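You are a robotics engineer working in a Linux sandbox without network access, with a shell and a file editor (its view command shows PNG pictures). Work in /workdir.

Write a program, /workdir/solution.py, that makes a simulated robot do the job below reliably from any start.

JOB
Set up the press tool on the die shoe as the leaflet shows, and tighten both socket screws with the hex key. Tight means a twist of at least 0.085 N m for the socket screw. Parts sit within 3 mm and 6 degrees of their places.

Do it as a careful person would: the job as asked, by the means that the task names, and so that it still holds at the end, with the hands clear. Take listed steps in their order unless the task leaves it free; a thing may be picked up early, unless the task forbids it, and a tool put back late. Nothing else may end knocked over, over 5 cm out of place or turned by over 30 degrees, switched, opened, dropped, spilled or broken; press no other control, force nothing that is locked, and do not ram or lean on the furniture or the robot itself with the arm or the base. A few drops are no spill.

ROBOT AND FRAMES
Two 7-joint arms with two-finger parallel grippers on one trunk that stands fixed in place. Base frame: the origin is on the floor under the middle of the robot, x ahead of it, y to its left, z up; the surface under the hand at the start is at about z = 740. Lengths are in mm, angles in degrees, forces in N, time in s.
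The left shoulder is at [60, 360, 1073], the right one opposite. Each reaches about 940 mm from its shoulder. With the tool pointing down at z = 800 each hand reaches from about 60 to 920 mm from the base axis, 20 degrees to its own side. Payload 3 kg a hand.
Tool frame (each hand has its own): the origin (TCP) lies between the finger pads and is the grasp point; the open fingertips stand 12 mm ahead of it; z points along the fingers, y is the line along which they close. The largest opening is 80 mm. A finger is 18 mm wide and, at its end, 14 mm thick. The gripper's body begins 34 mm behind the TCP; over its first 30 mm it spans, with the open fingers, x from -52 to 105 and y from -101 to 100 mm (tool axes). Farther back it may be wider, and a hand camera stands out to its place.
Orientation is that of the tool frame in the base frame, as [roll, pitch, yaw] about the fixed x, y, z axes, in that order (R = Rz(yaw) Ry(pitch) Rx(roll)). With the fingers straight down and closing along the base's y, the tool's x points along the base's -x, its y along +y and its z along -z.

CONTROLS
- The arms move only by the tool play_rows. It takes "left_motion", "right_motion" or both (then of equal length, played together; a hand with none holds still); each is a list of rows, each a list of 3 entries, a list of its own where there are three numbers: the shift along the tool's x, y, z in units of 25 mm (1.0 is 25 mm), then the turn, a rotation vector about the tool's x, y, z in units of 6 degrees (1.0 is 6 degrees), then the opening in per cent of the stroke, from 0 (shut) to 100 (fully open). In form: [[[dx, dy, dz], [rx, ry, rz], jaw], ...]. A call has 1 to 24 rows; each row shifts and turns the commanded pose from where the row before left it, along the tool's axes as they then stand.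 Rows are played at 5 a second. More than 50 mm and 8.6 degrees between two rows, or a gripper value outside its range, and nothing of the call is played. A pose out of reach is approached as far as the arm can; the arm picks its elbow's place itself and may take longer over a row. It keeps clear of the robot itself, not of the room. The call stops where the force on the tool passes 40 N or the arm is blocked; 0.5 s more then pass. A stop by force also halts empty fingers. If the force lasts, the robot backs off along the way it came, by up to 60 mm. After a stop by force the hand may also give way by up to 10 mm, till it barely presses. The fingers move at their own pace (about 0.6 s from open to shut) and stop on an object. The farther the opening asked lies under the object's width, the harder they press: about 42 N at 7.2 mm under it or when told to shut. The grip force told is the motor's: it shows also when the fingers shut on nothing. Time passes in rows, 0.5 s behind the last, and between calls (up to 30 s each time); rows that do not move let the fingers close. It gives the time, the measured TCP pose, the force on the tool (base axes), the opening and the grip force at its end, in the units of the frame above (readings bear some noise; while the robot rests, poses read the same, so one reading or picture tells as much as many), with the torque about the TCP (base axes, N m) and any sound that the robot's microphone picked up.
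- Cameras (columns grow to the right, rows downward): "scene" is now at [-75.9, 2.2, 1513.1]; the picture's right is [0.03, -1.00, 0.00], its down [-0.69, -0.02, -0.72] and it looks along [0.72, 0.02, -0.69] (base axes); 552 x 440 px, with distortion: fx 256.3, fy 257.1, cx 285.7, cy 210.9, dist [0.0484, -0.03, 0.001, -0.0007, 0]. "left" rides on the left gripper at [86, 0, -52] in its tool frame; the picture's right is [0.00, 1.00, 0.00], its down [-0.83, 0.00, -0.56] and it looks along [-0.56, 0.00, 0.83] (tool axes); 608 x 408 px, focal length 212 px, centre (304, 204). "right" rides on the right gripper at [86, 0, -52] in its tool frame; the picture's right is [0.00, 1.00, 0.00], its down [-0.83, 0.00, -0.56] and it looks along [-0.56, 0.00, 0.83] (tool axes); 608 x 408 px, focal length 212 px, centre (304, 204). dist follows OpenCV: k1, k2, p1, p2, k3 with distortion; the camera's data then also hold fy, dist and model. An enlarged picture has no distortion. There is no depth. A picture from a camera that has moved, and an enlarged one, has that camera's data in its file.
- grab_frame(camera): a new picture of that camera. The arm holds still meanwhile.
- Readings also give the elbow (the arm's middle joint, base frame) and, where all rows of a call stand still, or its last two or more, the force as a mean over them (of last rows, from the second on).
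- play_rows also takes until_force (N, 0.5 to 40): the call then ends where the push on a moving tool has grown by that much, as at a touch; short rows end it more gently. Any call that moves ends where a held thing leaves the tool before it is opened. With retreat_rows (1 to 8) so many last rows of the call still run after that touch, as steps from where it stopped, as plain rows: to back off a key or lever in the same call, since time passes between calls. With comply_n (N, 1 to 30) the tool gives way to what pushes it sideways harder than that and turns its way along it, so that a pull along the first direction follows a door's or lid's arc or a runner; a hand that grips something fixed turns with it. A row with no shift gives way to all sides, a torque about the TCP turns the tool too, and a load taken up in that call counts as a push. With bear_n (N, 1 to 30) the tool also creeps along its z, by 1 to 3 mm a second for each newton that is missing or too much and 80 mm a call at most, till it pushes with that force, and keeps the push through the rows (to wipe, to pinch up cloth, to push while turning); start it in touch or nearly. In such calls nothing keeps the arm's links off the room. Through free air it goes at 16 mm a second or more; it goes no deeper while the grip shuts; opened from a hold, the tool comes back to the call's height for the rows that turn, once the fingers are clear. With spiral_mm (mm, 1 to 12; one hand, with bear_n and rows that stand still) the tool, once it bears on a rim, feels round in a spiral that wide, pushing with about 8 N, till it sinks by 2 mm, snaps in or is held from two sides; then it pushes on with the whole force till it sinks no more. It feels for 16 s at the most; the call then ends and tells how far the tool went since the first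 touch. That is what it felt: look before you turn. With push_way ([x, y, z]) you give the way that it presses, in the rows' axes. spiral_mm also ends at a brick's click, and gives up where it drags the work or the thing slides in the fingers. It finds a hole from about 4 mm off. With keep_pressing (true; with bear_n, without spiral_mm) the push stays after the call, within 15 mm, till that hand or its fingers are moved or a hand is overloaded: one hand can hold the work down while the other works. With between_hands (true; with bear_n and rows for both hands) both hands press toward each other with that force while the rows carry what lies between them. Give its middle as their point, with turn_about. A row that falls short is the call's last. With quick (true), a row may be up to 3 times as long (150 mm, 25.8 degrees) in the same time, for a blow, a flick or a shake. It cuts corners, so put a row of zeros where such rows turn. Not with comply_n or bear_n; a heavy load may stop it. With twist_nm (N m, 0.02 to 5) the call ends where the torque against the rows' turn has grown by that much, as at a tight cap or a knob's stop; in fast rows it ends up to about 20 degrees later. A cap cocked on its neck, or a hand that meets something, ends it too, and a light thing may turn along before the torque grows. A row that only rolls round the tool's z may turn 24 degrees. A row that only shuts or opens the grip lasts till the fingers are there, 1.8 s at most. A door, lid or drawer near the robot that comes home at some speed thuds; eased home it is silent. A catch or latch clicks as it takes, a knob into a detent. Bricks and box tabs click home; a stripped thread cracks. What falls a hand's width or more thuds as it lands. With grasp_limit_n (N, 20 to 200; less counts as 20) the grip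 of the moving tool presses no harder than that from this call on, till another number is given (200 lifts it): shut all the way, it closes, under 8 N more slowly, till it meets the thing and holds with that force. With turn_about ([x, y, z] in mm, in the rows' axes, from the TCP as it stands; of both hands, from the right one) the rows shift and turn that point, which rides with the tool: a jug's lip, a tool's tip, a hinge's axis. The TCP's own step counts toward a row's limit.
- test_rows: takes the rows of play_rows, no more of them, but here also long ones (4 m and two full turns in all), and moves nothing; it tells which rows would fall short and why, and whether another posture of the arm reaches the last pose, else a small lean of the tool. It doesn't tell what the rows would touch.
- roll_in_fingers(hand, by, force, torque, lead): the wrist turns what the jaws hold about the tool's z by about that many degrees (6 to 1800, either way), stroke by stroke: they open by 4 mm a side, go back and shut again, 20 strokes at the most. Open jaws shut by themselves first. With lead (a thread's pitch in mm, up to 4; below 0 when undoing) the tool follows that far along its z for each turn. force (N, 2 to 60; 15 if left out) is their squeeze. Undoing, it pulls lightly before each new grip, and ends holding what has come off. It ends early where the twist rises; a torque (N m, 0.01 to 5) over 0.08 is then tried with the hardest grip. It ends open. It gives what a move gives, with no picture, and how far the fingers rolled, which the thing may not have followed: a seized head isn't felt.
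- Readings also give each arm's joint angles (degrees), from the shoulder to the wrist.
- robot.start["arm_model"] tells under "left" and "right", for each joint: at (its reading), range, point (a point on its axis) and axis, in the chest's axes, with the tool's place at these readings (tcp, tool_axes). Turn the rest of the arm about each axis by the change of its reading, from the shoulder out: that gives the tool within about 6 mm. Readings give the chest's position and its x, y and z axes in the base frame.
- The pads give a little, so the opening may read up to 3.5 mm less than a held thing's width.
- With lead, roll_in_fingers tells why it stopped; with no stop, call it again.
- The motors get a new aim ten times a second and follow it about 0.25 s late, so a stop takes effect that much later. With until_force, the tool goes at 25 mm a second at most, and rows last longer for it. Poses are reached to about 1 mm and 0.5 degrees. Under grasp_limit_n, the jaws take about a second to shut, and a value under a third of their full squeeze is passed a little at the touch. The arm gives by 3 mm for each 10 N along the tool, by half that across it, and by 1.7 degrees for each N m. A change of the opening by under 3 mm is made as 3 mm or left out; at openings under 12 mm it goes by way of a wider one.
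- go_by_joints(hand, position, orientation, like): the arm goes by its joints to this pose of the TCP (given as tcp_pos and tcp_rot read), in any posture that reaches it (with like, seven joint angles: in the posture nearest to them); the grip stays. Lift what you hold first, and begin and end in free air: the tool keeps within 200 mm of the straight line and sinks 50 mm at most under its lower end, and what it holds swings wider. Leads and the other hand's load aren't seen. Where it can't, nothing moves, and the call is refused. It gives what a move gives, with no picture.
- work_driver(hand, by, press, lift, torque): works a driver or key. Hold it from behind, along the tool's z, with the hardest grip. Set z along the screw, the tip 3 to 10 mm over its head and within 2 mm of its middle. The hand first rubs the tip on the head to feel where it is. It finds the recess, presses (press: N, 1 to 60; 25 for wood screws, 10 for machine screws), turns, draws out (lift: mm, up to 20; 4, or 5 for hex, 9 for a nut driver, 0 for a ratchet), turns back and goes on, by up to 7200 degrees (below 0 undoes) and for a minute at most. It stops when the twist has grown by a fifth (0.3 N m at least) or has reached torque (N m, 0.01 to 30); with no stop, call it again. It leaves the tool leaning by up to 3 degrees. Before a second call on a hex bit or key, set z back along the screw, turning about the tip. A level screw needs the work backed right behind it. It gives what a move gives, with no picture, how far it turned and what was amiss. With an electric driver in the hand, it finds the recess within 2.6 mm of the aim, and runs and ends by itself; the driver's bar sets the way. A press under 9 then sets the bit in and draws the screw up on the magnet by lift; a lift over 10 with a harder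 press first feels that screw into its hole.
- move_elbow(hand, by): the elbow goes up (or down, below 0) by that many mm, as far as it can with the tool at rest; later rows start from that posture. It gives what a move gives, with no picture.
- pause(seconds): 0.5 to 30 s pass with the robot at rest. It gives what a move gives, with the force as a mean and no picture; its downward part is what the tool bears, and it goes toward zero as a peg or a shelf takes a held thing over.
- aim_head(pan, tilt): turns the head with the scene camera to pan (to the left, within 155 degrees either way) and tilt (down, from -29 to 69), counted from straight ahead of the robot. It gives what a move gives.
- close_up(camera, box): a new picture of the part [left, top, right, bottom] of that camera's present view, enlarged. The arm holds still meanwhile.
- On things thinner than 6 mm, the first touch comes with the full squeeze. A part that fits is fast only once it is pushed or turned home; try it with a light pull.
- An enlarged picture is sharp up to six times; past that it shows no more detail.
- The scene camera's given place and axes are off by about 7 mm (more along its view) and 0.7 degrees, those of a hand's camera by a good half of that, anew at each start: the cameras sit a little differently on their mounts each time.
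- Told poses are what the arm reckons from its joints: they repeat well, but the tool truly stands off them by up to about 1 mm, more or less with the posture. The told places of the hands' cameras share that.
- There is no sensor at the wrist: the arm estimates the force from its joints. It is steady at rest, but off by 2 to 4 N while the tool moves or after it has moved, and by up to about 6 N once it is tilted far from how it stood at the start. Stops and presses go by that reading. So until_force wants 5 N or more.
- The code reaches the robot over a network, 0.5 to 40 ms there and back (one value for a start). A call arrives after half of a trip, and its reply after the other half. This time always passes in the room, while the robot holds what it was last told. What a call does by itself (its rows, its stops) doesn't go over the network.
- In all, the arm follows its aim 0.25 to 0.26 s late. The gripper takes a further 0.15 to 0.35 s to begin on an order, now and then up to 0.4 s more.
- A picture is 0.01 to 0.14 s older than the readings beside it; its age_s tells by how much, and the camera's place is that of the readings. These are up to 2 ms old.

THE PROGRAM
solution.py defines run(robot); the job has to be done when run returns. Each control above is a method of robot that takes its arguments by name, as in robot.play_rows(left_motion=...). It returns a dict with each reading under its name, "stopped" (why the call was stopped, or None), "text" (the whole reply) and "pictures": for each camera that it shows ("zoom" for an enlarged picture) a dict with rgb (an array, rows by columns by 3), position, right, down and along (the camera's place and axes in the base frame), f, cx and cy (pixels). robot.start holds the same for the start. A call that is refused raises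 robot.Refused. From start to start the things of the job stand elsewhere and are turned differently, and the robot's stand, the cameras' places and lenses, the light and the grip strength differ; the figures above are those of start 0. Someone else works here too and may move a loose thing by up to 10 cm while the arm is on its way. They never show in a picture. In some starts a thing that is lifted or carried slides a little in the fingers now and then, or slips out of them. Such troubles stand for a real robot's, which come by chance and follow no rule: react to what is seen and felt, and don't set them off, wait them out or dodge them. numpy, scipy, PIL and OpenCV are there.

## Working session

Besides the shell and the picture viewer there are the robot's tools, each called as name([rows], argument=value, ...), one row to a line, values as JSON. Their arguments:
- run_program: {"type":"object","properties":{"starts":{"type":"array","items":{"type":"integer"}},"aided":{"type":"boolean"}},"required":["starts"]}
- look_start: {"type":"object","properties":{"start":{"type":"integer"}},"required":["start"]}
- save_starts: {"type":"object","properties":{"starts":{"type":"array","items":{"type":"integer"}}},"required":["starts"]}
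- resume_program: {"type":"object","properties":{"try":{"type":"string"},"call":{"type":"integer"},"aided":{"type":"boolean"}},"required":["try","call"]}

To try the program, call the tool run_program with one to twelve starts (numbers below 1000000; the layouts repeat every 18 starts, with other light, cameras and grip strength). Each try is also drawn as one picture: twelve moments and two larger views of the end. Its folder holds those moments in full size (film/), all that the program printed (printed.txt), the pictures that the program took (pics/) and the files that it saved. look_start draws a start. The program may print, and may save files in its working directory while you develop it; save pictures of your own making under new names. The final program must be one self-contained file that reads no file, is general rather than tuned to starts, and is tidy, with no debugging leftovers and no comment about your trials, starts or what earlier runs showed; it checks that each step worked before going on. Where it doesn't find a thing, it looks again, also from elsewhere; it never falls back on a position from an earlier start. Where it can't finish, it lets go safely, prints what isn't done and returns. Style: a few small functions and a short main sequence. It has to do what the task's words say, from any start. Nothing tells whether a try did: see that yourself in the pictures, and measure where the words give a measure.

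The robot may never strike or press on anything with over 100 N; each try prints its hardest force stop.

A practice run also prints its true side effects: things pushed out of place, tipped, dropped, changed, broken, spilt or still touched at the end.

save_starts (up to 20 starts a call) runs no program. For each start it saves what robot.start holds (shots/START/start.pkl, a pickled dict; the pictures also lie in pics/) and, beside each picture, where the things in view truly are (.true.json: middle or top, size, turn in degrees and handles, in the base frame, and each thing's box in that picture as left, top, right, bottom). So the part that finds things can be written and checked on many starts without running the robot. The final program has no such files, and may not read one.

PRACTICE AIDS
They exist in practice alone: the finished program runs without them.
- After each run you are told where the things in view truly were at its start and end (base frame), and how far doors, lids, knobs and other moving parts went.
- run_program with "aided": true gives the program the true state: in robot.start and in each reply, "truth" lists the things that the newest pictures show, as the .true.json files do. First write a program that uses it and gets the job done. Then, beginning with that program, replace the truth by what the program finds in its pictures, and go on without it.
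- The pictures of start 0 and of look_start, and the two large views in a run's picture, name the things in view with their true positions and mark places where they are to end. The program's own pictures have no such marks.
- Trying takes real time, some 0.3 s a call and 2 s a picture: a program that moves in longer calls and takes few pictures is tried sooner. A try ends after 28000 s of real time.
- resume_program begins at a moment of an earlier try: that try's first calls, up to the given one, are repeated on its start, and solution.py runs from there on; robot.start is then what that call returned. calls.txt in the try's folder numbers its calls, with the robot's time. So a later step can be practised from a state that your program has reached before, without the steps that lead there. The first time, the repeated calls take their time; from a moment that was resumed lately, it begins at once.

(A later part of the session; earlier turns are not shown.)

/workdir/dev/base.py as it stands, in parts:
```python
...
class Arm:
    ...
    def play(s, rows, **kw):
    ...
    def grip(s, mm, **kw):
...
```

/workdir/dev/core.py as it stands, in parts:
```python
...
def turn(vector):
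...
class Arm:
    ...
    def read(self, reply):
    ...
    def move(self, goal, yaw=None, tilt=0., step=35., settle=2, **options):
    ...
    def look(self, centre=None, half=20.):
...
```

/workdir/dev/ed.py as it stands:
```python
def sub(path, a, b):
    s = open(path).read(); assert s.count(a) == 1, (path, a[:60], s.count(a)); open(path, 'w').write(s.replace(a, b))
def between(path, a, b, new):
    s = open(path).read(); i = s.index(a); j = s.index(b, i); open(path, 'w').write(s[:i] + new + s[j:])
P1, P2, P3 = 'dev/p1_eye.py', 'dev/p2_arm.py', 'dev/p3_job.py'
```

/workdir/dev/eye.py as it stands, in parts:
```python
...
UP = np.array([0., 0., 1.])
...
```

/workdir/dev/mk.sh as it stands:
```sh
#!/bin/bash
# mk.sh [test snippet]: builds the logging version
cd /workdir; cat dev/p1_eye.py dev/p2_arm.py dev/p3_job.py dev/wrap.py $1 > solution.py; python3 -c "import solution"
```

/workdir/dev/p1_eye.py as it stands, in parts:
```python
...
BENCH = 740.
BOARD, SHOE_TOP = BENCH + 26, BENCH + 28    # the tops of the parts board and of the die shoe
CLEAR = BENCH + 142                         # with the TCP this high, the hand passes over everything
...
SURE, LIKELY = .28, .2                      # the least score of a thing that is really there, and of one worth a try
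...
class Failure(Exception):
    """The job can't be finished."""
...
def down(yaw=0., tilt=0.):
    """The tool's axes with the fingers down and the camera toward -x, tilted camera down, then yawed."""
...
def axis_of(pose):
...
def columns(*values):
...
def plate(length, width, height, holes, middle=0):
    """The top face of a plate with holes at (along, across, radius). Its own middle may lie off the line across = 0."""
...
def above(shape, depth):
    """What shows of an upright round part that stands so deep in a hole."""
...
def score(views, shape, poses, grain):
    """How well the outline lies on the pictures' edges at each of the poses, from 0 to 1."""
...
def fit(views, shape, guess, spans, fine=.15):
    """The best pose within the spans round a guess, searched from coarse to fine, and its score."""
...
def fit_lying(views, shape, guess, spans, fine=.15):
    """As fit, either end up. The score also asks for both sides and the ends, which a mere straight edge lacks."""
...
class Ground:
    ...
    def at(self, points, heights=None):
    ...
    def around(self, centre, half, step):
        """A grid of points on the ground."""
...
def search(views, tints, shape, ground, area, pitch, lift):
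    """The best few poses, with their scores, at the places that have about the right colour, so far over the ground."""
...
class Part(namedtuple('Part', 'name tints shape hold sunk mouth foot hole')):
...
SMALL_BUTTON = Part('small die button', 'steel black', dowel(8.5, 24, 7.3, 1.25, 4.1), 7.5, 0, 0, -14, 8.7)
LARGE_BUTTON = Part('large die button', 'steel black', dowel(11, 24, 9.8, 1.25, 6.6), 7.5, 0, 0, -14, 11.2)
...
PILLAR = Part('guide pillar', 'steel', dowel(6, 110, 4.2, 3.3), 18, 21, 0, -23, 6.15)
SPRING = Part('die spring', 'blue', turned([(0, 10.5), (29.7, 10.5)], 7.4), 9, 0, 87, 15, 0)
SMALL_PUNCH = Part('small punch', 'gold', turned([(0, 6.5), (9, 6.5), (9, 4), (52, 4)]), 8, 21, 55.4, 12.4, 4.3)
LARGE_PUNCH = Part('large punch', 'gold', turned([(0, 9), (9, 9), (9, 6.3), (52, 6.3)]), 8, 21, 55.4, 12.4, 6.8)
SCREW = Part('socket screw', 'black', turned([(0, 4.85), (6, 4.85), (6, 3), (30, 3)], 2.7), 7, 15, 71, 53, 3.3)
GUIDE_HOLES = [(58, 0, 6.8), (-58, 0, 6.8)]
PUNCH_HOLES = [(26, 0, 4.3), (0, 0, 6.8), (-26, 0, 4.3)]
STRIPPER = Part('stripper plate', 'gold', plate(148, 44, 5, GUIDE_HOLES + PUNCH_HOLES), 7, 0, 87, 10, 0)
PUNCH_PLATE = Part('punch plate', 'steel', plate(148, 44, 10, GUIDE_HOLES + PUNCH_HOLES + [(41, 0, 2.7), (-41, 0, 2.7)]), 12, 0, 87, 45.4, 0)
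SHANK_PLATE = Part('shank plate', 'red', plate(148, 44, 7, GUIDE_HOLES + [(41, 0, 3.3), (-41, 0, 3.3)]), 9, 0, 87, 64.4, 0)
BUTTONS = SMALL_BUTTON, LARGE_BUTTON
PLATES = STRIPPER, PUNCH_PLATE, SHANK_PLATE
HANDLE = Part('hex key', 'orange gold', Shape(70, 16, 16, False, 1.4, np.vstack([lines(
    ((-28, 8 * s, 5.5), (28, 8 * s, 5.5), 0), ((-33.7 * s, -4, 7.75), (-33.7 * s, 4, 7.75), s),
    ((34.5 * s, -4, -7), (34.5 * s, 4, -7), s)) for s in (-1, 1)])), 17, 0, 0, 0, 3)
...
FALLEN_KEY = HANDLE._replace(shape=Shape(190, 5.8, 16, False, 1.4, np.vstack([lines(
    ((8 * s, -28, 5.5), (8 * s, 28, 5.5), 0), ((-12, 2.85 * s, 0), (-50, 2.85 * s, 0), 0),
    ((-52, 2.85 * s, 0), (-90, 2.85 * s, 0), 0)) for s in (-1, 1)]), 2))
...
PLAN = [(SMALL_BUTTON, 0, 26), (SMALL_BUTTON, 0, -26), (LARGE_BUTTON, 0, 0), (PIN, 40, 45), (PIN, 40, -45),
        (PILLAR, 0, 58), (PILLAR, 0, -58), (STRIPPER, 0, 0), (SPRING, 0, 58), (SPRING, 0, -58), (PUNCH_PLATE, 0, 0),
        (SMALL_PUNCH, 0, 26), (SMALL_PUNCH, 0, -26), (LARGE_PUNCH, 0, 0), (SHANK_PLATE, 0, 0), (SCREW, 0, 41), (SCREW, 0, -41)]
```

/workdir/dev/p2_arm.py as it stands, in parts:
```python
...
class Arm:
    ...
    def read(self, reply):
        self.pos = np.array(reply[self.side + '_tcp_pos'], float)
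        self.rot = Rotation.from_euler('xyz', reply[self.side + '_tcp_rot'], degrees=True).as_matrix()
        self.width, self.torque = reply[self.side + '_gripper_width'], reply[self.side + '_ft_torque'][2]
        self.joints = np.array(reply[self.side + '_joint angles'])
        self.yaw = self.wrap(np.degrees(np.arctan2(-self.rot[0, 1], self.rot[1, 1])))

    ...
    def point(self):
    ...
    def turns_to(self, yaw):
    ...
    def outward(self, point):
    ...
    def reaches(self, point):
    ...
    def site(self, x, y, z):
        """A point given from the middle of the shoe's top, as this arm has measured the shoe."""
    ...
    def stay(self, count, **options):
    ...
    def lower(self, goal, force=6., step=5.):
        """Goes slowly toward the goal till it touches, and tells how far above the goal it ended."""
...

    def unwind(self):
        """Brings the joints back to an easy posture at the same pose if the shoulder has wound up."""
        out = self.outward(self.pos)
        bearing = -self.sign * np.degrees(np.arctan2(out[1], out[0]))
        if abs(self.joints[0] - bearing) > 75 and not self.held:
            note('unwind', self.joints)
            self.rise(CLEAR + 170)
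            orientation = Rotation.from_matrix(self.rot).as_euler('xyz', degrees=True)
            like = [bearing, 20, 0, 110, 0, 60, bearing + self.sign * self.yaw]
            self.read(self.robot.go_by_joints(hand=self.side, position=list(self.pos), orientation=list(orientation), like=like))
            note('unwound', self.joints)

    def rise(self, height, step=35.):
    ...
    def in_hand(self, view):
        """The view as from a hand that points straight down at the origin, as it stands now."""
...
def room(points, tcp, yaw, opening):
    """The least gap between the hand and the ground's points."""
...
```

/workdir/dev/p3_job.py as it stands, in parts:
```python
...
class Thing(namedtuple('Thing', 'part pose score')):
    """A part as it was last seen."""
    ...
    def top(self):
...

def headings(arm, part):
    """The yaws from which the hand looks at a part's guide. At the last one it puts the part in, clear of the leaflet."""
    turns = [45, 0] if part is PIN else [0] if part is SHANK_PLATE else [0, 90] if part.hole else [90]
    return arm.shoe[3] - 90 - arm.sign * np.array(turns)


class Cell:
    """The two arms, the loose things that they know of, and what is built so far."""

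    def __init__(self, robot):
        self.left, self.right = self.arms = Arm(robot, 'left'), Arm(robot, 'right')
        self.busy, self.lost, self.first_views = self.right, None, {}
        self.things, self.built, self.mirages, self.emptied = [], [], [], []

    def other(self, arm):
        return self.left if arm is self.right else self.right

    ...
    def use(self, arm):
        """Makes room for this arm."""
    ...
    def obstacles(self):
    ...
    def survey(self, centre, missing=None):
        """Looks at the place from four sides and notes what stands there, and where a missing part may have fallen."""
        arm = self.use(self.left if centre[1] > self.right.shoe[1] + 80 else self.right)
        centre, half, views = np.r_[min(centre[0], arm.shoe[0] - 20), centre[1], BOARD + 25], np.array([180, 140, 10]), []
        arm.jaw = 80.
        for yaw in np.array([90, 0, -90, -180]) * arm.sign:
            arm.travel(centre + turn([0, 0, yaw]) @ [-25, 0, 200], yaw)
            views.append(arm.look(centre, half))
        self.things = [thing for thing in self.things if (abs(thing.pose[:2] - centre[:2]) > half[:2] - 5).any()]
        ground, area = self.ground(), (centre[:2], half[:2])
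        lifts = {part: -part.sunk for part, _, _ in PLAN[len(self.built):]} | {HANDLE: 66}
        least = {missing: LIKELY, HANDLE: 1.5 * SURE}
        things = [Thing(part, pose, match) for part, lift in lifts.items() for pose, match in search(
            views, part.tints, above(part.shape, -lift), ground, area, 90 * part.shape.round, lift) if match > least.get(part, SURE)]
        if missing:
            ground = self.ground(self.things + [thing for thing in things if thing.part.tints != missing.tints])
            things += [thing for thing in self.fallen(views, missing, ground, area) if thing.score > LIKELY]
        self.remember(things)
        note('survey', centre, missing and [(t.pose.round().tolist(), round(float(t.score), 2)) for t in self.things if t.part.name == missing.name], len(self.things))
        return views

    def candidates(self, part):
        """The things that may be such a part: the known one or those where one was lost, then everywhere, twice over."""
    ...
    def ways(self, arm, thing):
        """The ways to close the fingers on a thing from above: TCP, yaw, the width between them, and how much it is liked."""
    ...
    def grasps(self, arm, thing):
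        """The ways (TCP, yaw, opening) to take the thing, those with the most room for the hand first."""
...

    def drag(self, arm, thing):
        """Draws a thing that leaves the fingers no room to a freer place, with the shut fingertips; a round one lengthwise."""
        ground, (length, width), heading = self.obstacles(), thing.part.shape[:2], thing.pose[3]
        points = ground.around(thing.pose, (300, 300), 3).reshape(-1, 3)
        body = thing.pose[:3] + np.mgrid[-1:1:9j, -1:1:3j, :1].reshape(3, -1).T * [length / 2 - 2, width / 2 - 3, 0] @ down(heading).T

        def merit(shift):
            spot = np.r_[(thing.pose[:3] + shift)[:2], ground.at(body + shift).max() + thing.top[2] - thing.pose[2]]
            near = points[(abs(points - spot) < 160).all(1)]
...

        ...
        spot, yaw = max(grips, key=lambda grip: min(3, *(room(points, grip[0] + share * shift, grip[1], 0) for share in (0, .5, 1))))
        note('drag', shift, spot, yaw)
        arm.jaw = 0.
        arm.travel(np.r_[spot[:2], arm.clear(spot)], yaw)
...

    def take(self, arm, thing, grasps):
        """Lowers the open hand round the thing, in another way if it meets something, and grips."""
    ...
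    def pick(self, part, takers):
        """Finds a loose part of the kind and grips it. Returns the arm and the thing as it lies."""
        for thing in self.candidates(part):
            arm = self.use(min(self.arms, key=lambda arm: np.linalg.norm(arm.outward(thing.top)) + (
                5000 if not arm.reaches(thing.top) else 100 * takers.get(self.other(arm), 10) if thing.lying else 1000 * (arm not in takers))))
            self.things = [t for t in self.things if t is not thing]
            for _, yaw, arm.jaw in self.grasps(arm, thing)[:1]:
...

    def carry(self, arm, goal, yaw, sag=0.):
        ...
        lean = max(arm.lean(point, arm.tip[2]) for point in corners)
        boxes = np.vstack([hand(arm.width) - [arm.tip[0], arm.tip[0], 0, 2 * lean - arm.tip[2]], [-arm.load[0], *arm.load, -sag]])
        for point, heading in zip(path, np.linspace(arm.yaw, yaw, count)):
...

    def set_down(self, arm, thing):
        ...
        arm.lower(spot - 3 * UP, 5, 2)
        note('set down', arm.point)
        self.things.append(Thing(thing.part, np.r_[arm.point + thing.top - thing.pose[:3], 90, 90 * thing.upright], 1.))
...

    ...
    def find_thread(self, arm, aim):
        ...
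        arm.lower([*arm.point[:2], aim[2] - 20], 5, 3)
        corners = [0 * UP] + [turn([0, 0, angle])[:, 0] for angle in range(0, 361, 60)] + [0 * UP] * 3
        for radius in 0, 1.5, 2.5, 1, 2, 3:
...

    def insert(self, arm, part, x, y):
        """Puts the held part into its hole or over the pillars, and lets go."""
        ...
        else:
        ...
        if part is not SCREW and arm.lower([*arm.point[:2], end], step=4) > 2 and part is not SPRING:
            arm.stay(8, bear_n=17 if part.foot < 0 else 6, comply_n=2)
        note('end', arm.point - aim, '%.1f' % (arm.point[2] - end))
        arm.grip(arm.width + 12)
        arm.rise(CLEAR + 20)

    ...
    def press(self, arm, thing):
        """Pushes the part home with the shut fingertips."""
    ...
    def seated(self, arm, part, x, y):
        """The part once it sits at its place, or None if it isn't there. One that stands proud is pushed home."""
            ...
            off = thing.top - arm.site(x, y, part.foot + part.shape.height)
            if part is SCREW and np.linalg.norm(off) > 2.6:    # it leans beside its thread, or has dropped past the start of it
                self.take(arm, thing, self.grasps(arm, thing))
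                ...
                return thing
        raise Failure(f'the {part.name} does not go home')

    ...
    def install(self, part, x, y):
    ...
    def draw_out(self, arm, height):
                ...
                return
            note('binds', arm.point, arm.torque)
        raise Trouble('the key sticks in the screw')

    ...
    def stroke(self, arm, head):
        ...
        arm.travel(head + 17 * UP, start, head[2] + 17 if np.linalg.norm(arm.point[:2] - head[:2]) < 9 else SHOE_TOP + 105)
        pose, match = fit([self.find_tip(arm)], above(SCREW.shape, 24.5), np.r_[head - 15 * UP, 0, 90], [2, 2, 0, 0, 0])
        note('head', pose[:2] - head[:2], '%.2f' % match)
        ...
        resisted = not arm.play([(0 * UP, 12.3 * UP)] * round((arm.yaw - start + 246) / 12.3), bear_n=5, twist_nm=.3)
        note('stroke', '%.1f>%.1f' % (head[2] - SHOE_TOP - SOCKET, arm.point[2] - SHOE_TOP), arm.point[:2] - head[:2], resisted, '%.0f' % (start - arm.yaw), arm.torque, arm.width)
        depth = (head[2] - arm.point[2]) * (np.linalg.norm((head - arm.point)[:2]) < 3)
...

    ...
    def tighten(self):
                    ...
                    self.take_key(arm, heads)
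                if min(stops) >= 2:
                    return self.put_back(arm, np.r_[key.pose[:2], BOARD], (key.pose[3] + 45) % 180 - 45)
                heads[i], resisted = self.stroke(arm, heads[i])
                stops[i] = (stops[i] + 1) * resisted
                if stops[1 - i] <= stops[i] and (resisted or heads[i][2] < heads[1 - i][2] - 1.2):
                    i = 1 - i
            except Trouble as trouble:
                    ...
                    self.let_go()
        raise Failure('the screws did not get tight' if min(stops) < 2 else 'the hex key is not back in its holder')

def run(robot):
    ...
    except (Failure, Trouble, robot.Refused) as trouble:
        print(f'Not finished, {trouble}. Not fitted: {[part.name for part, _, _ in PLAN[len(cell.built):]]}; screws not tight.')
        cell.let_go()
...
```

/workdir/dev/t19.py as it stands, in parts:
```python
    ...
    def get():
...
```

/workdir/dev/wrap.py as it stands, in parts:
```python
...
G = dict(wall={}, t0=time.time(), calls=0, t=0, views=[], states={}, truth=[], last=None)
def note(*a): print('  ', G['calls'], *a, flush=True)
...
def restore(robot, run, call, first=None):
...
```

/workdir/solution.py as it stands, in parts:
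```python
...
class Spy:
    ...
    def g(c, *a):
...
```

```bash
cd /workdir; python3 - <<'EOF'
exec(open('dev/ed.py').read())
s=open(P1).read(); assert s.count("55.4, 12.4,")==2; open(P1,'w').write(s.replace("55.4, 12.4,","55.4, 11.7,"))
sub(P1, "BUTTONS = SMALL_BUTTON, LARGE_BUTTON\n", "BUTTONS = SMALL_BUTTON, LARGE_BUTTON\nPUNCHES = SMALL_PUNCH, LARGE_PUNCH\n")
sub(P2, '''    def unwind(self):
''', '''    def rub(self, level):
        """Moves the tip round in small circles under a light push to find a hole. Tells whether it has sunk under the level."""
        corners = [0 * UP] + [turn([0, 0, angle])[:, 0] for angle in range(0, 361, 60)] + [0 * UP] * 3
        for radius in 1.5, 2.5, 1, 2, 3:
            if self.point[2] > level:
                self.play([(radius * shift, 0 * UP) for shift in np.diff(corners, axis=0)], bear_n=4)
                note('rub', radius, self.point - level * UP)
        self.stay(3, bear_n=3, comply_n=2)
        return self.point[2] < level

    def unwind(self):
''')
between(P3, "        corners = [0 * UP] + [turn([0, 0, angle])", "    def insert(self", '''        if arm.rub(aim[2] - 17.4):
            return True
        arm.rise(aim[2], 4)
        return False

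''')
sub(P3, '''            arm.stay(8, bear_n=17 if part.foot < 0 else 6, comply_n=2)
''', '''            arm.stay(8, bear_n=17 if part.foot < 0 else 6, comply_n=2)
            if part in PUNCHES:    # its tip may stand beside the stripper plate's hole
                arm.rub(end + 3)
''')
between(P3, "            if part is SCREW and np.linalg.norm(off) > 2.6:", "        raise Failure(f'the {part.name} does not go home')", '''            if np.linalg.norm(off) < allowed + 1 if part is SCREW else off[2] + slant < allowed:
                return thing
            if part in (SCREW, *PUNCHES):    # it has missed the hole in the plate below
                self.take(arm, thing, self.grasps(arm, thing))
                arm.move(arm.point - off * [1, 1, 0], step=2)
                self.insert(arm, part, x, y)
            else:
                self.press(arm, thing)
''')
EOF
sed -n '/def find_thread/,/def let_go/p' dev/p3_job.py
cat > dev/t24.py <<'EOF'
# ==== punch on the stripper
def tr(arm, tag):
    arm.look(arm.site(0, 0, 60), 60.)
    note(tag, [(t['name'][:7], t['centre'], t['tilt']) for t in G['truth'] if ('punch' in t['name'] or 'stripper' in t['name']) and abs(t['centre'][0] - arm.shoe[0]) < 20])
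def job(robot):
    c = restore(robot, '053_start203', 512); G['calls'] = 539
    for a in c.arms: a.read(robot.start)
    arm = c.right; arm.jaw, arm.held, arm.tip = 0., 11.9, np.array([-1.65, 0, 56.36]); p = arm.point
    end = arm.site(0, -26, 10.7)[2]
    note('before', p[2] - end); note('rubbed', arm.rub(end + 3), arm.point - p); tr(arm, 'true')
    for off in (1, 0), (2, 0), (2, 1.5), (-2.5, 0):
        arm.lower(p + 6 * UP, 10, 3); arm.lower(p + [*off, 4], 10, 2); arm.lower(p + [*off, -5], 5, 3); note('sab', off, arm.point - p)
        if arm.point[2] > p[2] - 1: break
    arm.grip(arm.width + 12); arm.rise(CLEAR + 20); tr(arm, 'released')
    t = c.seated(arm, SMALL_PUNCH, 0, -26); tr(arm, 'seated'); c.built.append(t)
    for step in PLAN[13:]: c.install(*step)
EOF
dev/mk.sh dev/t24.py
```

```text
    def find_thread(self, arm, aim):
        """Puts a screw through the shank plate and rubs it round on the punch plate. Tells whether it has sunk into the thread."""
        arm.lower(aim + [-7, 0, 3], 8, 3)
        arm.stay(6, bear_n=4)
        note('ref', arm.point - aim)
        arm.tip = arm.tip + UP * (arm.point[2] - aim[2])
        arm.rise(aim[2] + 9, 5)
        if not self.feel(arm, SCREW, aim, TAPS):
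            return False
        arm.lower([*arm.point[:2], aim[2] - 20], 5, 3)
        if arm.rub(aim[2] - 17.4):
            return True
        arm.rise(aim[2], 4)
        return False

    def insert(self, arm, part, x, y):
        """Puts the held part into its hole or over the pillars, and lets go."""
        mouth, end = arm.site(x, y, part.mouth), arm.site(x, y, part.foot + (8 if part is SPRING else -1))[2]
        self.carry(arm, mouth, headings(arm, part)[0])
        for attempt in range(3):
            aim = self.sight(arm, part, mouth, attempt > 0)
            if self.find_thread(arm, aim) if part is SCREW else self.feel(arm, part, aim, TAPS if attempt else TAPS[:1]):
                break
            arm.tip = arm.tip + UP * max(arm.point[2] - aim[2], 0 if part in BUTTONS else -5)
            arm.rise(mouth[2] + 16, 8)
        else:
            raise Trouble(f'the {part.name} does not go in')
        if part is not SCREW and arm.lower([*arm.point[:2], end], step=4) > 2 and part is not SPRING:
            arm.stay(8, bear_n=17 if part.foot < 0 else 6, comply_n=2)
            if part in PUNCHES:    # its tip may stand beside the stripper plate's hole
                arm.rub(end + 3)
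        note('end', arm.point - aim, '%.1f' % (arm.point[2] - end))
        arm.grip(arm.width + 12)
        arm.rise(CLEAR + 20)

    def placed(self, arm, part, x, y):
        """The part as it is seen in its guide, or None."""
        shape, views, way = part.shape, [], part.mouth - part.foot
        guess = np.r_[arm.site(x, y, part.foot + shape.height / 2 + way / 2), arm.shoe[3], 90 * shape.round]
        top, hidden = Thing(part, guess, 0).top, way if part.hole else 0
        shown = shape.height - hidden
        arm.jaw = 60.
        for aside in -35, 35:
            arm.travel(np.r_[top[:2] + [-50, aside], max(CLEAR, top[2] + 60)], 0)
            views.append(arm.look(top - UP * shown / 2, np.r_[(16, 16) if shape.round else (30, 78), (shown + way) / 2 + 6]))
        spans = [6, 6, way / 2 + 10, 0, 0] if part is SCREW else [2, 2, way / 2 + 3] + ([0, 0] if shape.round else [1, 6])
        thing = Thing(part, *fit(views, above(shape, hidden) if shape.round else shape, guess, spans))
        note('placed', thing.pose - guess + [0, 0, way / 2, 0, 0], '%.2f' % thing.score)
        near = np.linalg.norm(thing.pose[:2] - guess[:2]) < 1.5 * spans[0] and thing.pose[2] > guess[2] - spans[2]
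        return thing._replace(score=1.) if near and thing.score > (LIKELY if part is SCREW else SURE) else None

    def press(self, arm, thing):
        """Pushes the part home with the shut fingertips."""
        arm.jaw = 0.
        arm.travel(np.r_[thing.top[:2], max(CLEAR, thing.top[2] + 45)], headings(arm, thing.part)[-1])
        arm.lower(thing.top + 6 * UP, step=4)
        for force in (12, 22, 30) if thing.part in BUTTONS else (10,):
            arm.stay(7, bear_n=force, comply_n=2)
        note('press', arm.pos - thing.top - 12.3 * UP)
        arm.stay(3, bear_n=1)
        arm.rise(CLEAR + 20)

    def seated(self, arm, part, x, y):
        """The part once it sits at its place, or None if it isn't there. One that stands proud is pushed home."""
        for allowed in 1.5, 1.5, 2.5:
            thing = self.placed(self.use(arm), part, x, y)
            if thing is None:
                return None
            slant = 0 if thing.upright else 40 * abs(axis_of(thing.pose)[2]) - .5
            off = thing.top - arm.site(x, y, part.foot + part.shape.height)
            if np.linalg.norm(off) < allowed + 1 if part is SCREW else off[2] + slant < allowed:
                return thing
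            if part in (SCREW, *PUNCHES):    # it has missed the hole in the plate below
                self.take(arm, thing, self.grasps(arm, thing))
                arm.move(arm.point - off * [1, 1, 0], step=2)
                self.insert(arm, part, x, y)
            else:
                self.press(arm, thing)
        raise Failure(f'the {part.name} does not go home')

    def let_go(self):
```

resume_program(try="053_start203", call=539, aided=true)

```text
start 203: the program ran to its end; ended at 1166 s after 150 calls; force stops 0; side effects: none; picture: runs/054_start203/film.png
truly, at the start (base frame, mm): large die button middle [716.0, -261.0, 778.0], turned 93.0 degrees; large punch middle [611.0, -308.0, 771.0], turned -90.0 degrees; small die button middle [646.0, -355.0, 778.0], turned 31.0 degrees; small punch middle [611.0, -198.0, 771.0], turned -90.0 degrees; small die button middle [565.0, -236.0, 778.0], turned 45.0 degrees; small punch middle [611.0, -253.0, 771.0], turned -90.0 degrees; guide pillar middle [767.0, -253.0, 800.0], turned -90.0 degrees; gauge pin middle [533.0, -363.0, 764.0], turned -90.0 degrees; die spring middle [755.0, -209.0, 781.0], turned -129.0 degrees; guide pillar middle [767.0, -308.0, 800.0], turned -90.0 degrees; gauge pin middle [611.0, -363.0, 764.0], turned -90.0 degrees; die spring middle [663.0, -207.0, 781.0], turned 84.0 degrees; stripper plate middle [653.0, 210.0, 764.0], turned -90.0 degrees; punch plate middle [568.0, 210.0, 767.0], turned -90.0 degrees; shank plate middle [738.0, 210.0, 778.0], turned -90.0 degrees; socket screw middle [689.0, -308.0, 766.0], turned -90.0 degrees
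truly, at the end (base frame, mm): large die button middle [688.0, -30.0, 766.0], turned 16.0 degrees; large punch middle [688.0, -30.0, 806.0], turned -101.0 degrees; small die button middle [688.0, -4.0, 766.0], turned 10.0 degrees; small punch middle [688.0, -56.0, 806.0], turned -90.0 degrees; small die button middle [688.0, -56.0, 766.0], turned 45.0 degrees; small punch middle [688.0, -4.0, 806.0], turned -105.0 degrees; guide pillar middle [688.0, 28.0, 800.0], turned -63.0 degrees; gauge pin middle [728.0, -75.0, 773.0], turned -180.0 degrees; die spring middle [688.0, -88.0, 798.0], turned -129.0 degrees; guide pillar middle [688.0, -88.0, 800.0], turned -85.0 degrees; gauge pin middle [728.0, 15.0, 773.0], turned -179.0 degrees; die spring middle [688.0, 28.0, 798.0], turned 80.0 degrees; stripper plate middle [688.0, -30.0, 780.0], turned -90.0 degrees; punch plate middle [688.0, -30.0, 818.0], turned -90.0 degrees; shank plate middle [687.0, -30.0, 848.0], turned -90.0 degrees; socket screw middle [688.0, -71.0, 836.0], turned -75.0 degrees
large punch: it slipped out of the fingers; looking again
END 689 1165.9 {'play_rows': 244, 'close_up': 10} 810
```

```bash
cd /workdir; grep -v "TRUE in\| q \|carry\|grasps\|inspect\|short\|in hand\|hole" runs/054_start203/log.txt | sed -e 's/  */ /g' -e 's/\.0\b//g' | cut -c1-200
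```

```text
 539 before 4.7433211352462195
 540 rub 1.5 [688.7 -54.55 1.64]
 541 rub 2.5 [689. -54.75 -1.06]
 542 rubbed True [ 0.2 -0.6 -2.8]
 543 true [('small p', [689, -56, 806], 0), ('small p', [689, -4, 806], 0), ('strippe', [688, -30, 781], 0), ('punch p', [689, -31, 818], 0)]
 546 sab (1, 0) [ 0.7 0.3 -2.9]
 549 sab (2, 0) [ 1. -0.3 -0.7]
 552 released [('small p', [689, -56, 806], 0), ('small p', [689, -4, 806], 0), ('strippe', [688, -30, 780], 0), ('punch p', [689, -30, 818], 0)]
 556 placed [1.46 0.37 0.1 0. 0. ] 0.70
 557 seated [('small p', [689, -56, 806], 0), ('small p', [689, -4, 806], 0), ('strippe', [688, -30, 780], 0), ('punch p', [689, -30, 818], 0)]
== 557 t 960.2 ('large punch', 0, 0)
 562 grasp right [ 610.87 -308.01 801.15] 90 32
 567 STOP stopped in row 20 (right hand): the held thing left the tool; the commanded pose is now the measured one 
large punch: it slipped out of the fingers; looking again
 578 survey [607.7 -29.5 791. ] [([587, -55, 765, 0, 90], 0.44)] 6
 583 grasp right [587.77 -55.1 795.29] 40 32
 595 tap [0. 0.] [ 0.47 0.3 -8.69]
 596 end [ 0.27 0.02 -43.79] 0.7
 602 placed [ 1.64 -0.23 0.07 0. 0. ] 0.73
== 602 t 1036.3 ('shank plate', 0, 0)
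 610 grasp left [739.13 210.13 789.43] 360.5636909043599 34
 621 tap [0. 0.] [ 0.09 -0.25 -9.37]
 622 end [ 0.04 -0. -23.57] 0
 628 placed [-0.38 0.29 -0.28 0.04 0.02] 0.45
== 628 t 1072.5 ('socket screw', 0, 41)
 635 grasp right [ 688.77 -362.8 785.53] 145 23.7
 647 ref [-7.17 0.3 1.17]
 651 tap [0. 0.] [-0.74 -0.3 -9.4 ]
 653 end [ -0.54 0.1 -18.2 ] 1.5
 659 placed [ 1.19 -0.06 -0.37 0. 0. ] 0.50
== 659 t 1122.4 ('socket screw', 0, -41)
 664 grasp right [ 689.3 -307.74 786.04] 90 23.7
 677 ref [-6.76 -0.09 -0.65]
 681 tap [0. 0.] [ 0.34 -0.41 -9. ]
 683 end [ 0.14 -0.21 -18.1 ] 1.5
 689 placed [-0.4 -0.11 0.24 0. 0. ] 0.53
END 689 1165.9 {'play_rows': 244, 'close_up': 10} 810
```

```bash
cd /workdir; python3 dev/final.py; awk 'length>132 {print FILENAME":"FNR": "$0}' dev/p1_eye.py dev/p2_arm.py dev/p3_job.py | grep -v " note(" | sed 's#dev/##'; python3 - <<'EOF'
import ast
t=ast.parse(open('/workdir/solution.py').read())
for f in ast.walk(t):
    if isinstance(f,ast.FunctionDef):
        st={n.id for n in ast.walk(f) if isinstance(n,ast.Name) and isinstance(n.ctx,ast.Store)}|{a.arg for a in f.args.args}
        ld={n.id for n in ast.walk(f) if isinstance(n,ast.Name) and isinstance(n.ctx,ast.Load)}
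        if st-ld-{'_','self'}: print(f.name,st-ld-{'_','self'})
at_s={n.attr for n in ast.walk(t) if isinstance(n,ast.Attribute) and isinstance(n.ctx,ast.Store)}
at_l={n.attr for n in ast.walk(t) if isinstance(n,ast.Attribute) and isinstance(n.ctx,ast.Load)}
print(at_s-at_l)
names={n.id for n in ast.walk(t) if isinstance(n,ast.Name) and isinstance(n.ctx,ast.Load)}|at_l
print([f.name for f in ast.walk(t) if isinstance(f,ast.FunctionDef) and f.name not in names],[x.id for n in t.body if isinstance(n,ast.Assign) for tg in n.targets for x in ast.walk(tg) if isinstance(x,ast.Name) and x.id not in names])
EOF
```

```text
1097 lines, widest 184
p1_eye.py:86:     return np.vstack([columns(*np.linspace(a, b, max(14, int(np.ptp([a, b], axis=0).max() / 6))).T, *np.subtract(b, a) / np.linalg.norm(np.subtract(b, a)), end) for a, b, end in ends])
p1_eye.py:194:     return pose, .6 * (match + min(score(views, shape._replace(edges=shape.edges[side == s]), pose[None], 2 * fine)[0] for s in (-1, 0, 1)))
p1_eye.py:261:         found.append(fit(views, shape, guess, [2, 2, 2, 0, 0], .4) if pitch else fit_lying(views, shape, guess, [2, 2, 1.5 * step, 3, 3], .4))
p1_eye.py:285: PUNCH_PLATE = Part('punch plate', 'steel', plate(148, 44, 10, GUIDE_HOLES + PUNCH_HOLES + [(41, 0, 2.7), (-41, 0, 2.7)]), 12, 0, 87, 45.4, 0)
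p1_eye.py:305:          *((x, 240, BENCH + 22, 110, 26) for x in (-120, -35, 50)), *((x, y, SHOE_TOP + 5.5, 12, 12) for x in (-33, 43) for y in (-90, 90))]
p3_job.py:86:         return thing.lying and self.ground().at(thing.pose[:3] + np.array([across, -across])).max() > thing.top[2] and abs(thing.pose[4]) < 15
p3_job.py:100:         found = [hit for pitch in {0, 90 * part.shape.round} for hit in search(views, part.tints, part.shape, ground, area, pitch, 0)]
p3_job.py:104:             keys = [Thing(FALLEN_KEY, *fit_lying(views, FALLEN_KEY.shape, np.r_[pose[:3], pose[3] + 90, 0], [2, 2, 2, 3, 35])) for pose, _ in found]
p3_job.py:105:             keys += [Thing(HANDLE, *fit(views, part.shape, np.r_[screw.top + 87 * UP, 90, 0], [18, 18, 5, 90, 10], .4)) for screw in self.built[-2:]]
p3_job.py:125:             views, part.tints, above(part.shape, -lift), ground, area, 90 * part.shape.round, lift) if match > least.get(part, SURE)]
p3_job.py:164:                 tcp = thing.pose[:3] - axis * back * (cos > .5) + side * max(3, (12.5 if cos > .5 else 10.5) - width / 2) * down(yaw)[:, 0]
p3_job.py:194:                 rest = np.r_[thing.pose[:2], self.ground().at(thing.pose) + shape.width / 2 - shape.slope / 5, seen[0].pose[3], shape.slope]
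p3_job.py:198:             seen = [Thing(part, *fit(views, above(part.shape, part.sunk), np.r_[thing.top - UP * part.shape.height / 2, 0, 90], [5, 5, 4, 0, 0]))
p3_job.py:209:         body = thing.pose[:3] + np.mgrid[-1:1:9j, -1:1:3j, :1].reshape(3, -1).T * [length / 2 - 2, width / 2 - 3, 0] @ down(heading).T
p3_job.py:214:             space = max([room(near, tcp, yaw, span + 10) for tcp, yaw, span, _ in self.ways(arm, thing._replace(pose=np.r_[spot, heading, 0]))] + [-30])
p3_job.py:216:             return 2 * min(4, space) - 2000 * blocked - np.linalg.norm(shift) / 30 - np.linalg.norm(spot - arm.site(-130, 0, 0)) / 20
p3_job.py:218:         angles = heading + np.array([0, 180] if thing.part is PILLAR else [0, 25, -25, 180, 155, 205] if thing.lying else range(0, 360, 30))
p3_job.py:220:         shift = max((shift for shift in shifts if arm.reaches(thing.top + shift) and thing.pose[0] + shift[0] > arm.shoe[0] - 190), key=merit, default=0 * UP)
p3_job.py:221:         grips = [(thing.top + 12 * UP + side * down(yaw)[:, 0], yaw) for yaw in (heading + 90, heading - 90) for side in (0, -4, 4, -7, 7) if arm.turns_to(yaw)]
p3_job.py:222:         spot, yaw = max(grips, key=lambda grip: min(3, *(room(points, grip[0] + share * shift, grip[1], 0) for share in (0, .5, 1))))
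p3_job.py:259:         arm.tip = arm.rot.T @ (2 * thing.pose[:3] - thing.top - arm.pos) * [not thing.upright and thing.part is not SHANK_PLATE, 0, 1]
p3_job.py:265:                 5000 if not arm.reaches(thing.top) else 100 * takers.get(self.other(arm), 10) if thing.lying else 1000 * (arm not in takers))))
p3_job.py:301:         yaw = 90 * round((arm.yaw - thing.pose[3]) / 90) - 90 * (thing.part is FALLEN_KEY) if thing.lying else headings(arm, thing.part)[-1]
p3_job.py:321:         thing, heading = (Thing(HANDLE, np.r_[spot, 0, 0], 1.), 0) if part is FALLEN_KEY else (Thing(part, np.r_[spot, 0, 90], 1.), -yaw)
p3_job.py:341:             if thing.lying and axis_of(thing.pose) @ arm.rot[:, 0] < -.975 and arm.tip[0] < 2 - thing.neck and self.other(arm) in takers:
p3_job.py:355:         pose, match = fit(arm.in_hand(shots[-1][0]), *((foot, guess, [7 * touched, 1, 0, 0, 0]) if shape.round else (shape, guess, [9, 1, 4, 1, 9])))
{'torque'}
['run', '__init__', '__init__', '__init__', '__init__'] []
```

```bash
cd /workdir; mkdir -p dev/bak/c11; cp dev/p?_*.py dev/bak/c11/; python3 - <<'EOF'
exec(open('dev/ed.py').read())
def line(path, start, new):
    L = open(path).read().split('\n'); i = [k for k, l in enumerate(L) if l.strip().startswith(start)]
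    assert len(i) == 1, (start, i); L[i[0]] = new.strip('\n'); open(path, 'w').write('\n'.join(L))
line(P1, "return np.vstack([columns(*np.linspace(a, b, max(14", '''
    edges = []
    for a, b, end in ends:
        way = np.subtract(b, a)
        edges.append(columns(*np.linspace(a, b, max(14, int(abs(way).max() / 6))).T, *way / np.linalg.norm(way), end))
    return np.vstack(edges)''')
line(P1, "return pose, .6 * (match + min(score(", '''
    weakest = min(score(views, shape._replace(edges=shape.edges[side == s]), pose[None], 2 * fine)[0] for s in (-1, 0, 1))
    return pose, .6 * (match + weakest)''')
line(P1, "found.append(fit(views, shape, guess, [2, 2, 2, 0, 0], .4) if pitch", '''
        refine, spans = (fit, [2, 2, 2, 0, 0]) if pitch else (fit_lying, [2, 2, 1.5 * step, 3, 3])
        found.append(refine(views, shape, guess, spans, .4))''')
line(P1, "PUNCH_PLATE = Part(", '''
PUNCH_PLATE = Part('punch plate', 'steel', plate(148, 44, 10, GUIDE_HOLES + PUNCH_HOLES + THREADS), 12, 0, 87, 45.4, 0)''')
sub(P1, "STRIPPER = Part(", "THREADS = [(41, 0, 2.7), (-41, 0, 2.7)]\nSTRIPPER = Part(")
line(P1, "*((x, 240, BENCH + 22, 110, 26)", '''
         *((x, 240, BENCH + 22, 110, 26) for x in (-120, -35, 50)),
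         *((x, y, SHOE_TOP + 5.5, 12, 12) for x in (-33, 43) for y in (-90, 90))]''')

sub(P2, "        self.width, self.torque = reply[self.side + '_gripper_width'], reply[self.side + '_ft_torque'][2]\n        self.joints = np.array(reply[self.side + '_joint angles'])\n",
        "        self.width, self.joints = reply[self.side + '_gripper_width'], np.array(reply[self.side + '_joint angles'])\n")
sub(P3, "arm.point, arm.torque)", "arm.point)"); sub(P3, " arm.torque, arm.width)", " arm.width)")
line(P2, "self.read(self.robot.go_by_joints(", '''
            with suppress(self.robot.Refused):
                self.read(self.robot.go_by_joints(hand=self.side, position=list(self.pos), orientation=angles, like=like))''')
line(P2, "orientation = Rotation.from_matrix(self.rot)", '''
            angles = list(Rotation.from_matrix(self.rot).as_euler('xyz', degrees=True))''')

line(P3, "return thing.lying and self.ground().at(thing.pose[:3] + np.array([across", '''
        beside = self.ground().at(thing.pose[:3] + np.array([across, -across])).max()
        return thing.lying and beside > thing.top[2] and abs(thing.pose[4]) < 15''')
line(P3, "found = [hit for pitch in {0, 90 * part.shape.round}", '''
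        found = [hit for pitch in {0, 90 * part.shape.round}
                 for hit in search(views, part.tints, part.shape, ground, area, pitch, 0)]''')
line(P3, "keys = [Thing(FALLEN_KEY, *fit_lying(", '''
            keys = [Thing(FALLEN_KEY, *fit_lying(views, FALLEN_KEY.shape, np.r_[pose[:3], pose[3] + 90, 0], [2, 2, 2, 3, 35]))
                    for pose, _ in found]''')
line(P3, "keys += [Thing(HANDLE, *fit(", '''
            keys += [Thing(HANDLE, *fit(views, part.shape, np.r_[screw.top + 87 * UP, 90, 0], [18, 18, 5, 90, 10], .4))
                     for screw in self.built[-2:]]''')
between(P3, "        things = [Thing(part, pose, match) for part, lift in lifts.items()", "        if missing:", '''        things = []
        for part, lift in lifts.items():
            found = search(views, part.tints, above(part.shape, -lift), ground, area, 90 * part.shape.round, lift)
            things += [Thing(part, pose, match) for pose, match in found if match > least.get(part, SURE)]
''')
line(P3, "tcp = thing.pose[:3] - axis * back * (cos > .5) + side", '''
                aside = side * max(3, (12.5 if cos > .5 else 10.5) - width / 2)
                tcp = thing.pose[:3] - axis * back * (cos > .5) + aside * down(yaw)[:, 0]''')
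line(P3, "rest = np.r_[thing.pose[:2], self.ground().at(thing.pose)", '''
                level = self.ground().at(thing.pose) + shape.width / 2 - shape.slope / 5
                rest = np.r_[thing.pose[:2], level, seen[0].pose[3], shape.slope]''')
line(P3, "seen = [Thing(part, *fit(views, above(part.shape, part.sunk)", '''
            seen = [Thing(part, *fit(views, above(part.shape, part.sunk), standing(part, thing.top), [5, 5, 4, 0, 0]))''')
sub(P3, '''def headings(arm, part):''', '''def standing(part, top):
    """The pose of a round part that stands with its top at the point."""
    return np.r_[top - UP * part.shape.height / 2, 0, 90]


def headings(arm, part):''')
sub(P3, "np.r_[head - 15 * UP, 0, 90]", "standing(SCREW, head)")
between(P3, "    def drag(self, arm, thing):", "        note('drag'", '''    def way_out(self, arm, thing, ground, points):
        """The shift that slides a thing to where the fingers have the most room round it; lengthwise for one that can roll."""
        (length, width), heading = thing.part.shape[:2], thing.pose[3]
        grid = np.mgrid[-1:1:9j, -1:1:3j, :1].reshape(3, -1).T
        body = thing.pose[:3] + grid * [length / 2 - 2, width / 2 - 3, 0] @ down(heading).T

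        def merit(shift):
            spot = np.r_[(thing.pose[:3] + shift)[:2], ground.at(body + shift).max() + thing.top[2] - thing.pose[2]]
            near, moved = points[(abs(points - spot) < 160).all(1)], thing._replace(pose=np.r_[spot, heading, 0])
            space = max([room(near, tcp, yaw, span + 10) for tcp, yaw, span, _ in self.ways(arm, moved)] + [-30])
            blocked = (ground.at(np.linspace(body, body + shift, 12)) > thing.pose[2]).mean()
            far = np.linalg.norm(shift) / 30 + np.linalg.norm(spot - arm.site(-130, 0, 0)) / 20
            return 2 * min(4, space) - 2000 * blocked - far

        angles = [0, 180] if thing.part is PILLAR else [0, 25, -25, 180, 155, 205] if thing.lying else range(0, 360, 30)
        shifts = [way * turn([0, 0, heading + angle])[:, 0] for way in (20, 45, 70, 100, 140) for angle in angles]
        shifts = [shift for shift in shifts if arm.reaches(thing.top + shift) and thing.pose[0] + shift[0] > arm.shoe[0] - 190]
        return max(shifts, key=merit, default=0 * UP)

    def drag(self, arm, thing):
        """Draws a thing that leaves the fingers no room to a freer place, with the shut fingertips."""
        ground = self.obstacles()
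        points = ground.around(thing.pose, (300, 300), 3).reshape(-1, 3)
        shift = self.way_out(arm, thing, ground, points)
        grips = [(thing.top + 12 * UP + side * down(yaw)[:, 0], yaw)
                 for yaw in thing.pose[3] + np.array([90, -90]) for side in (0, -4, 4, -7, 7) if arm.turns_to(yaw)]
        spot, yaw = max(grips, key=lambda g: min(3, *(room(points, g[0] + share * shift, g[1], 0) for share in (0, .5, 1))))
''')
line(P3, "arm.tip = arm.rot.T @ (2 * thing.pose[:3] - thing.top", '''
        centred = thing.upright or thing.part is SHANK_PLATE    # by the groove in the pads
        arm.tip = arm.rot.T @ (2 * thing.pose[:3] - thing.top - arm.pos) * [not centred, 0, 1]''')
between(P3, "        for thing in self.candidates(part):\n            arm = self.use(min(", "            self.things = [t for t in self.things if t is not thing]", '''        def effort(arm, thing):
            passing = 100 * takers.get(self.other(arm), 10) if thing.lying else 1000 * (arm not in takers)
            return np.linalg.norm(arm.outward(thing.top)) + (passing if arm.reaches(thing.top) else 5000)

        for thing in self.candidates(part):
            arm = self.use(min(self.arms, key=lambda arm: effort(arm, thing)))
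''')
line(P3, "yaw = 90 * round((arm.yaw - thing.pose[3]) / 90)", '''
        square = 90 * round((arm.yaw - thing.pose[3]) / 90) - 90 * (thing.part is FALLEN_KEY)
        yaw = square if thing.lying else headings(arm, thing.part)[-1]''')
line(P3, "thing, heading = (Thing(HANDLE, np.r_[spot, 0, 0], 1.), 0)", '''
        thing = Thing(HANDLE, np.r_[spot, 0, 0], 1.) if part is FALLEN_KEY else Thing(part, np.r_[spot, 0, 90], 1.)
        heading = 0 if part is FALLEN_KEY else -yaw''')
line(P3, "if thing.lying and axis_of(thing.pose) @ arm.rot[:, 0] < -.975", '''
            by_its_neck = axis_of(thing.pose) @ arm.rot[:, 0] < -.975 and arm.tip[0] < 2 - thing.neck
            if thing.lying and by_its_neck and self.other(arm) in takers:''')
line(P3, "pose, match = fit(arm.in_hand(shots[-1][0])", '''
        outline, spans = (foot, [7 * touched, 1, 0, 0, 0]) if shape.round else (shape, [9, 1, 4, 1, 9])
        pose, match = fit(arm.in_hand(shots[-1][0]), outline, guess, spans)''')
sub(P3, "        self.busy, self.lost, self.first_views = self.right, None, {}\n", "        self.busy, self.lost, self.first_views, self.tight = self.right, None, {}, False\n")
sub(P3, '''                if min(stops) >= 2:
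''', '''                if self.tight:
''')
sub(P3, '''                stops[i] = (stops[i] + 1) * resisted
''', '''                stops[i] = (stops[i] + 1) * resisted
                self.tight = min(stops) >= 2
''')
sub(P3, "'the screws did not get tight' if min(stops) < 2 else 'the hex key is not back in its holder'", "'the hex key is not back in its holder' if self.tight else 'the screws did not get tight'")
line(P3, "print(f'Not finished,", '''
        rest = [f'fit the {part.name}' for part, _, _ in PLAN[len(cell.built):]] + ['tighten the screws'] * (not cell.tight)
        print(f'Not finished: {trouble}. Steps left: {", ".join(rest) or "none"}.')''')
sub(P3, '''    """The two arms, the loose things that they know of, and what is built so far."""
''', '''    """The two arms and what they know: the loose things, what is built so far, where a part was last lost,
    the mirages (seen things that the fingers did not get) and the holes emptied by the present step."""
''')
sub(P3, "One that stands proud is pushed home.", "One that stands proud is pushed home or put in anew.")
EOF
python3 dev/final.py; awk 'length>130 {print FNR": "$0}' solution.py; python3 - <<'EOF'
import sys, importlib.util, numpy as np, tempfile
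def load(src,name):
    p=f'/tmp/{name}.py'; open(p,'w').write(src+'\ndef note(*a): pass\n'); s=importlib.util.spec_from_file_location(name,p); m=importlib.util.module_from_spec(s); s.loader.exec_module(m); return m
old=load(''.join(open(f'/workdir/dev/bak/c11/{p}').read() for p in ('p1_eye.py','p2_arm.py','p3_job.py')),'oldsol'); new=load(open('/workdir/solution.py').read(),'newsol')
for k,v in vars(old).items():
    if isinstance(v,old.Part): assert np.allclose(v.shape.edges,getattr(new,k).shape.edges),k
    if isinstance(v,old.Shape): assert np.allclose(v.edges,getattr(new,k).edges),k
print('shapes equal', old.FIXED==new.FIXED)
EOF
ls dev | head -60
```

```text
1138 lines, widest 132
401:             return np.r_[self.yaw, self.tilt, Rotation.from_matrix(self.rot @ down(self.yaw, self.tilt).T).as_rotvec(degrees=True)]
406:         count = max(1, np.linalg.norm(goal - self.point) / step, np.linalg.norm(self.angles(goal, yaw, tilt) - self.angles()) / 6.5)
926:         """Puts a screw through the shank plate and rubs it round on the punch plate. Tells whether it has sunk into the thread."""
shapes equal True
a1.py
bak
base.py
core.py
det.py
det2.py
ed.py
ev1.py
eye.py
final.py
h1.py
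ld.py
lf.sh
lg.py
mk.sh
mont.py
obs.pkl
off.py
ortho.py
p1_eye.py
p2_arm.py
p3_job.py
plot.py
prof.py
sh.py
sv.py
t0.py
t1.py
t10.py
t11.py
t12.py
t13.py
t14.py
t15.py
t16.py
t17.py
t18.py
t19.py
t2.py
t20.py
t21.py
t22.py
t23.py
t24.py
t3.py
t4.py
t5.py
t6.py
t7.py
t8.py
t9.py
vis.py
wrap.py
```

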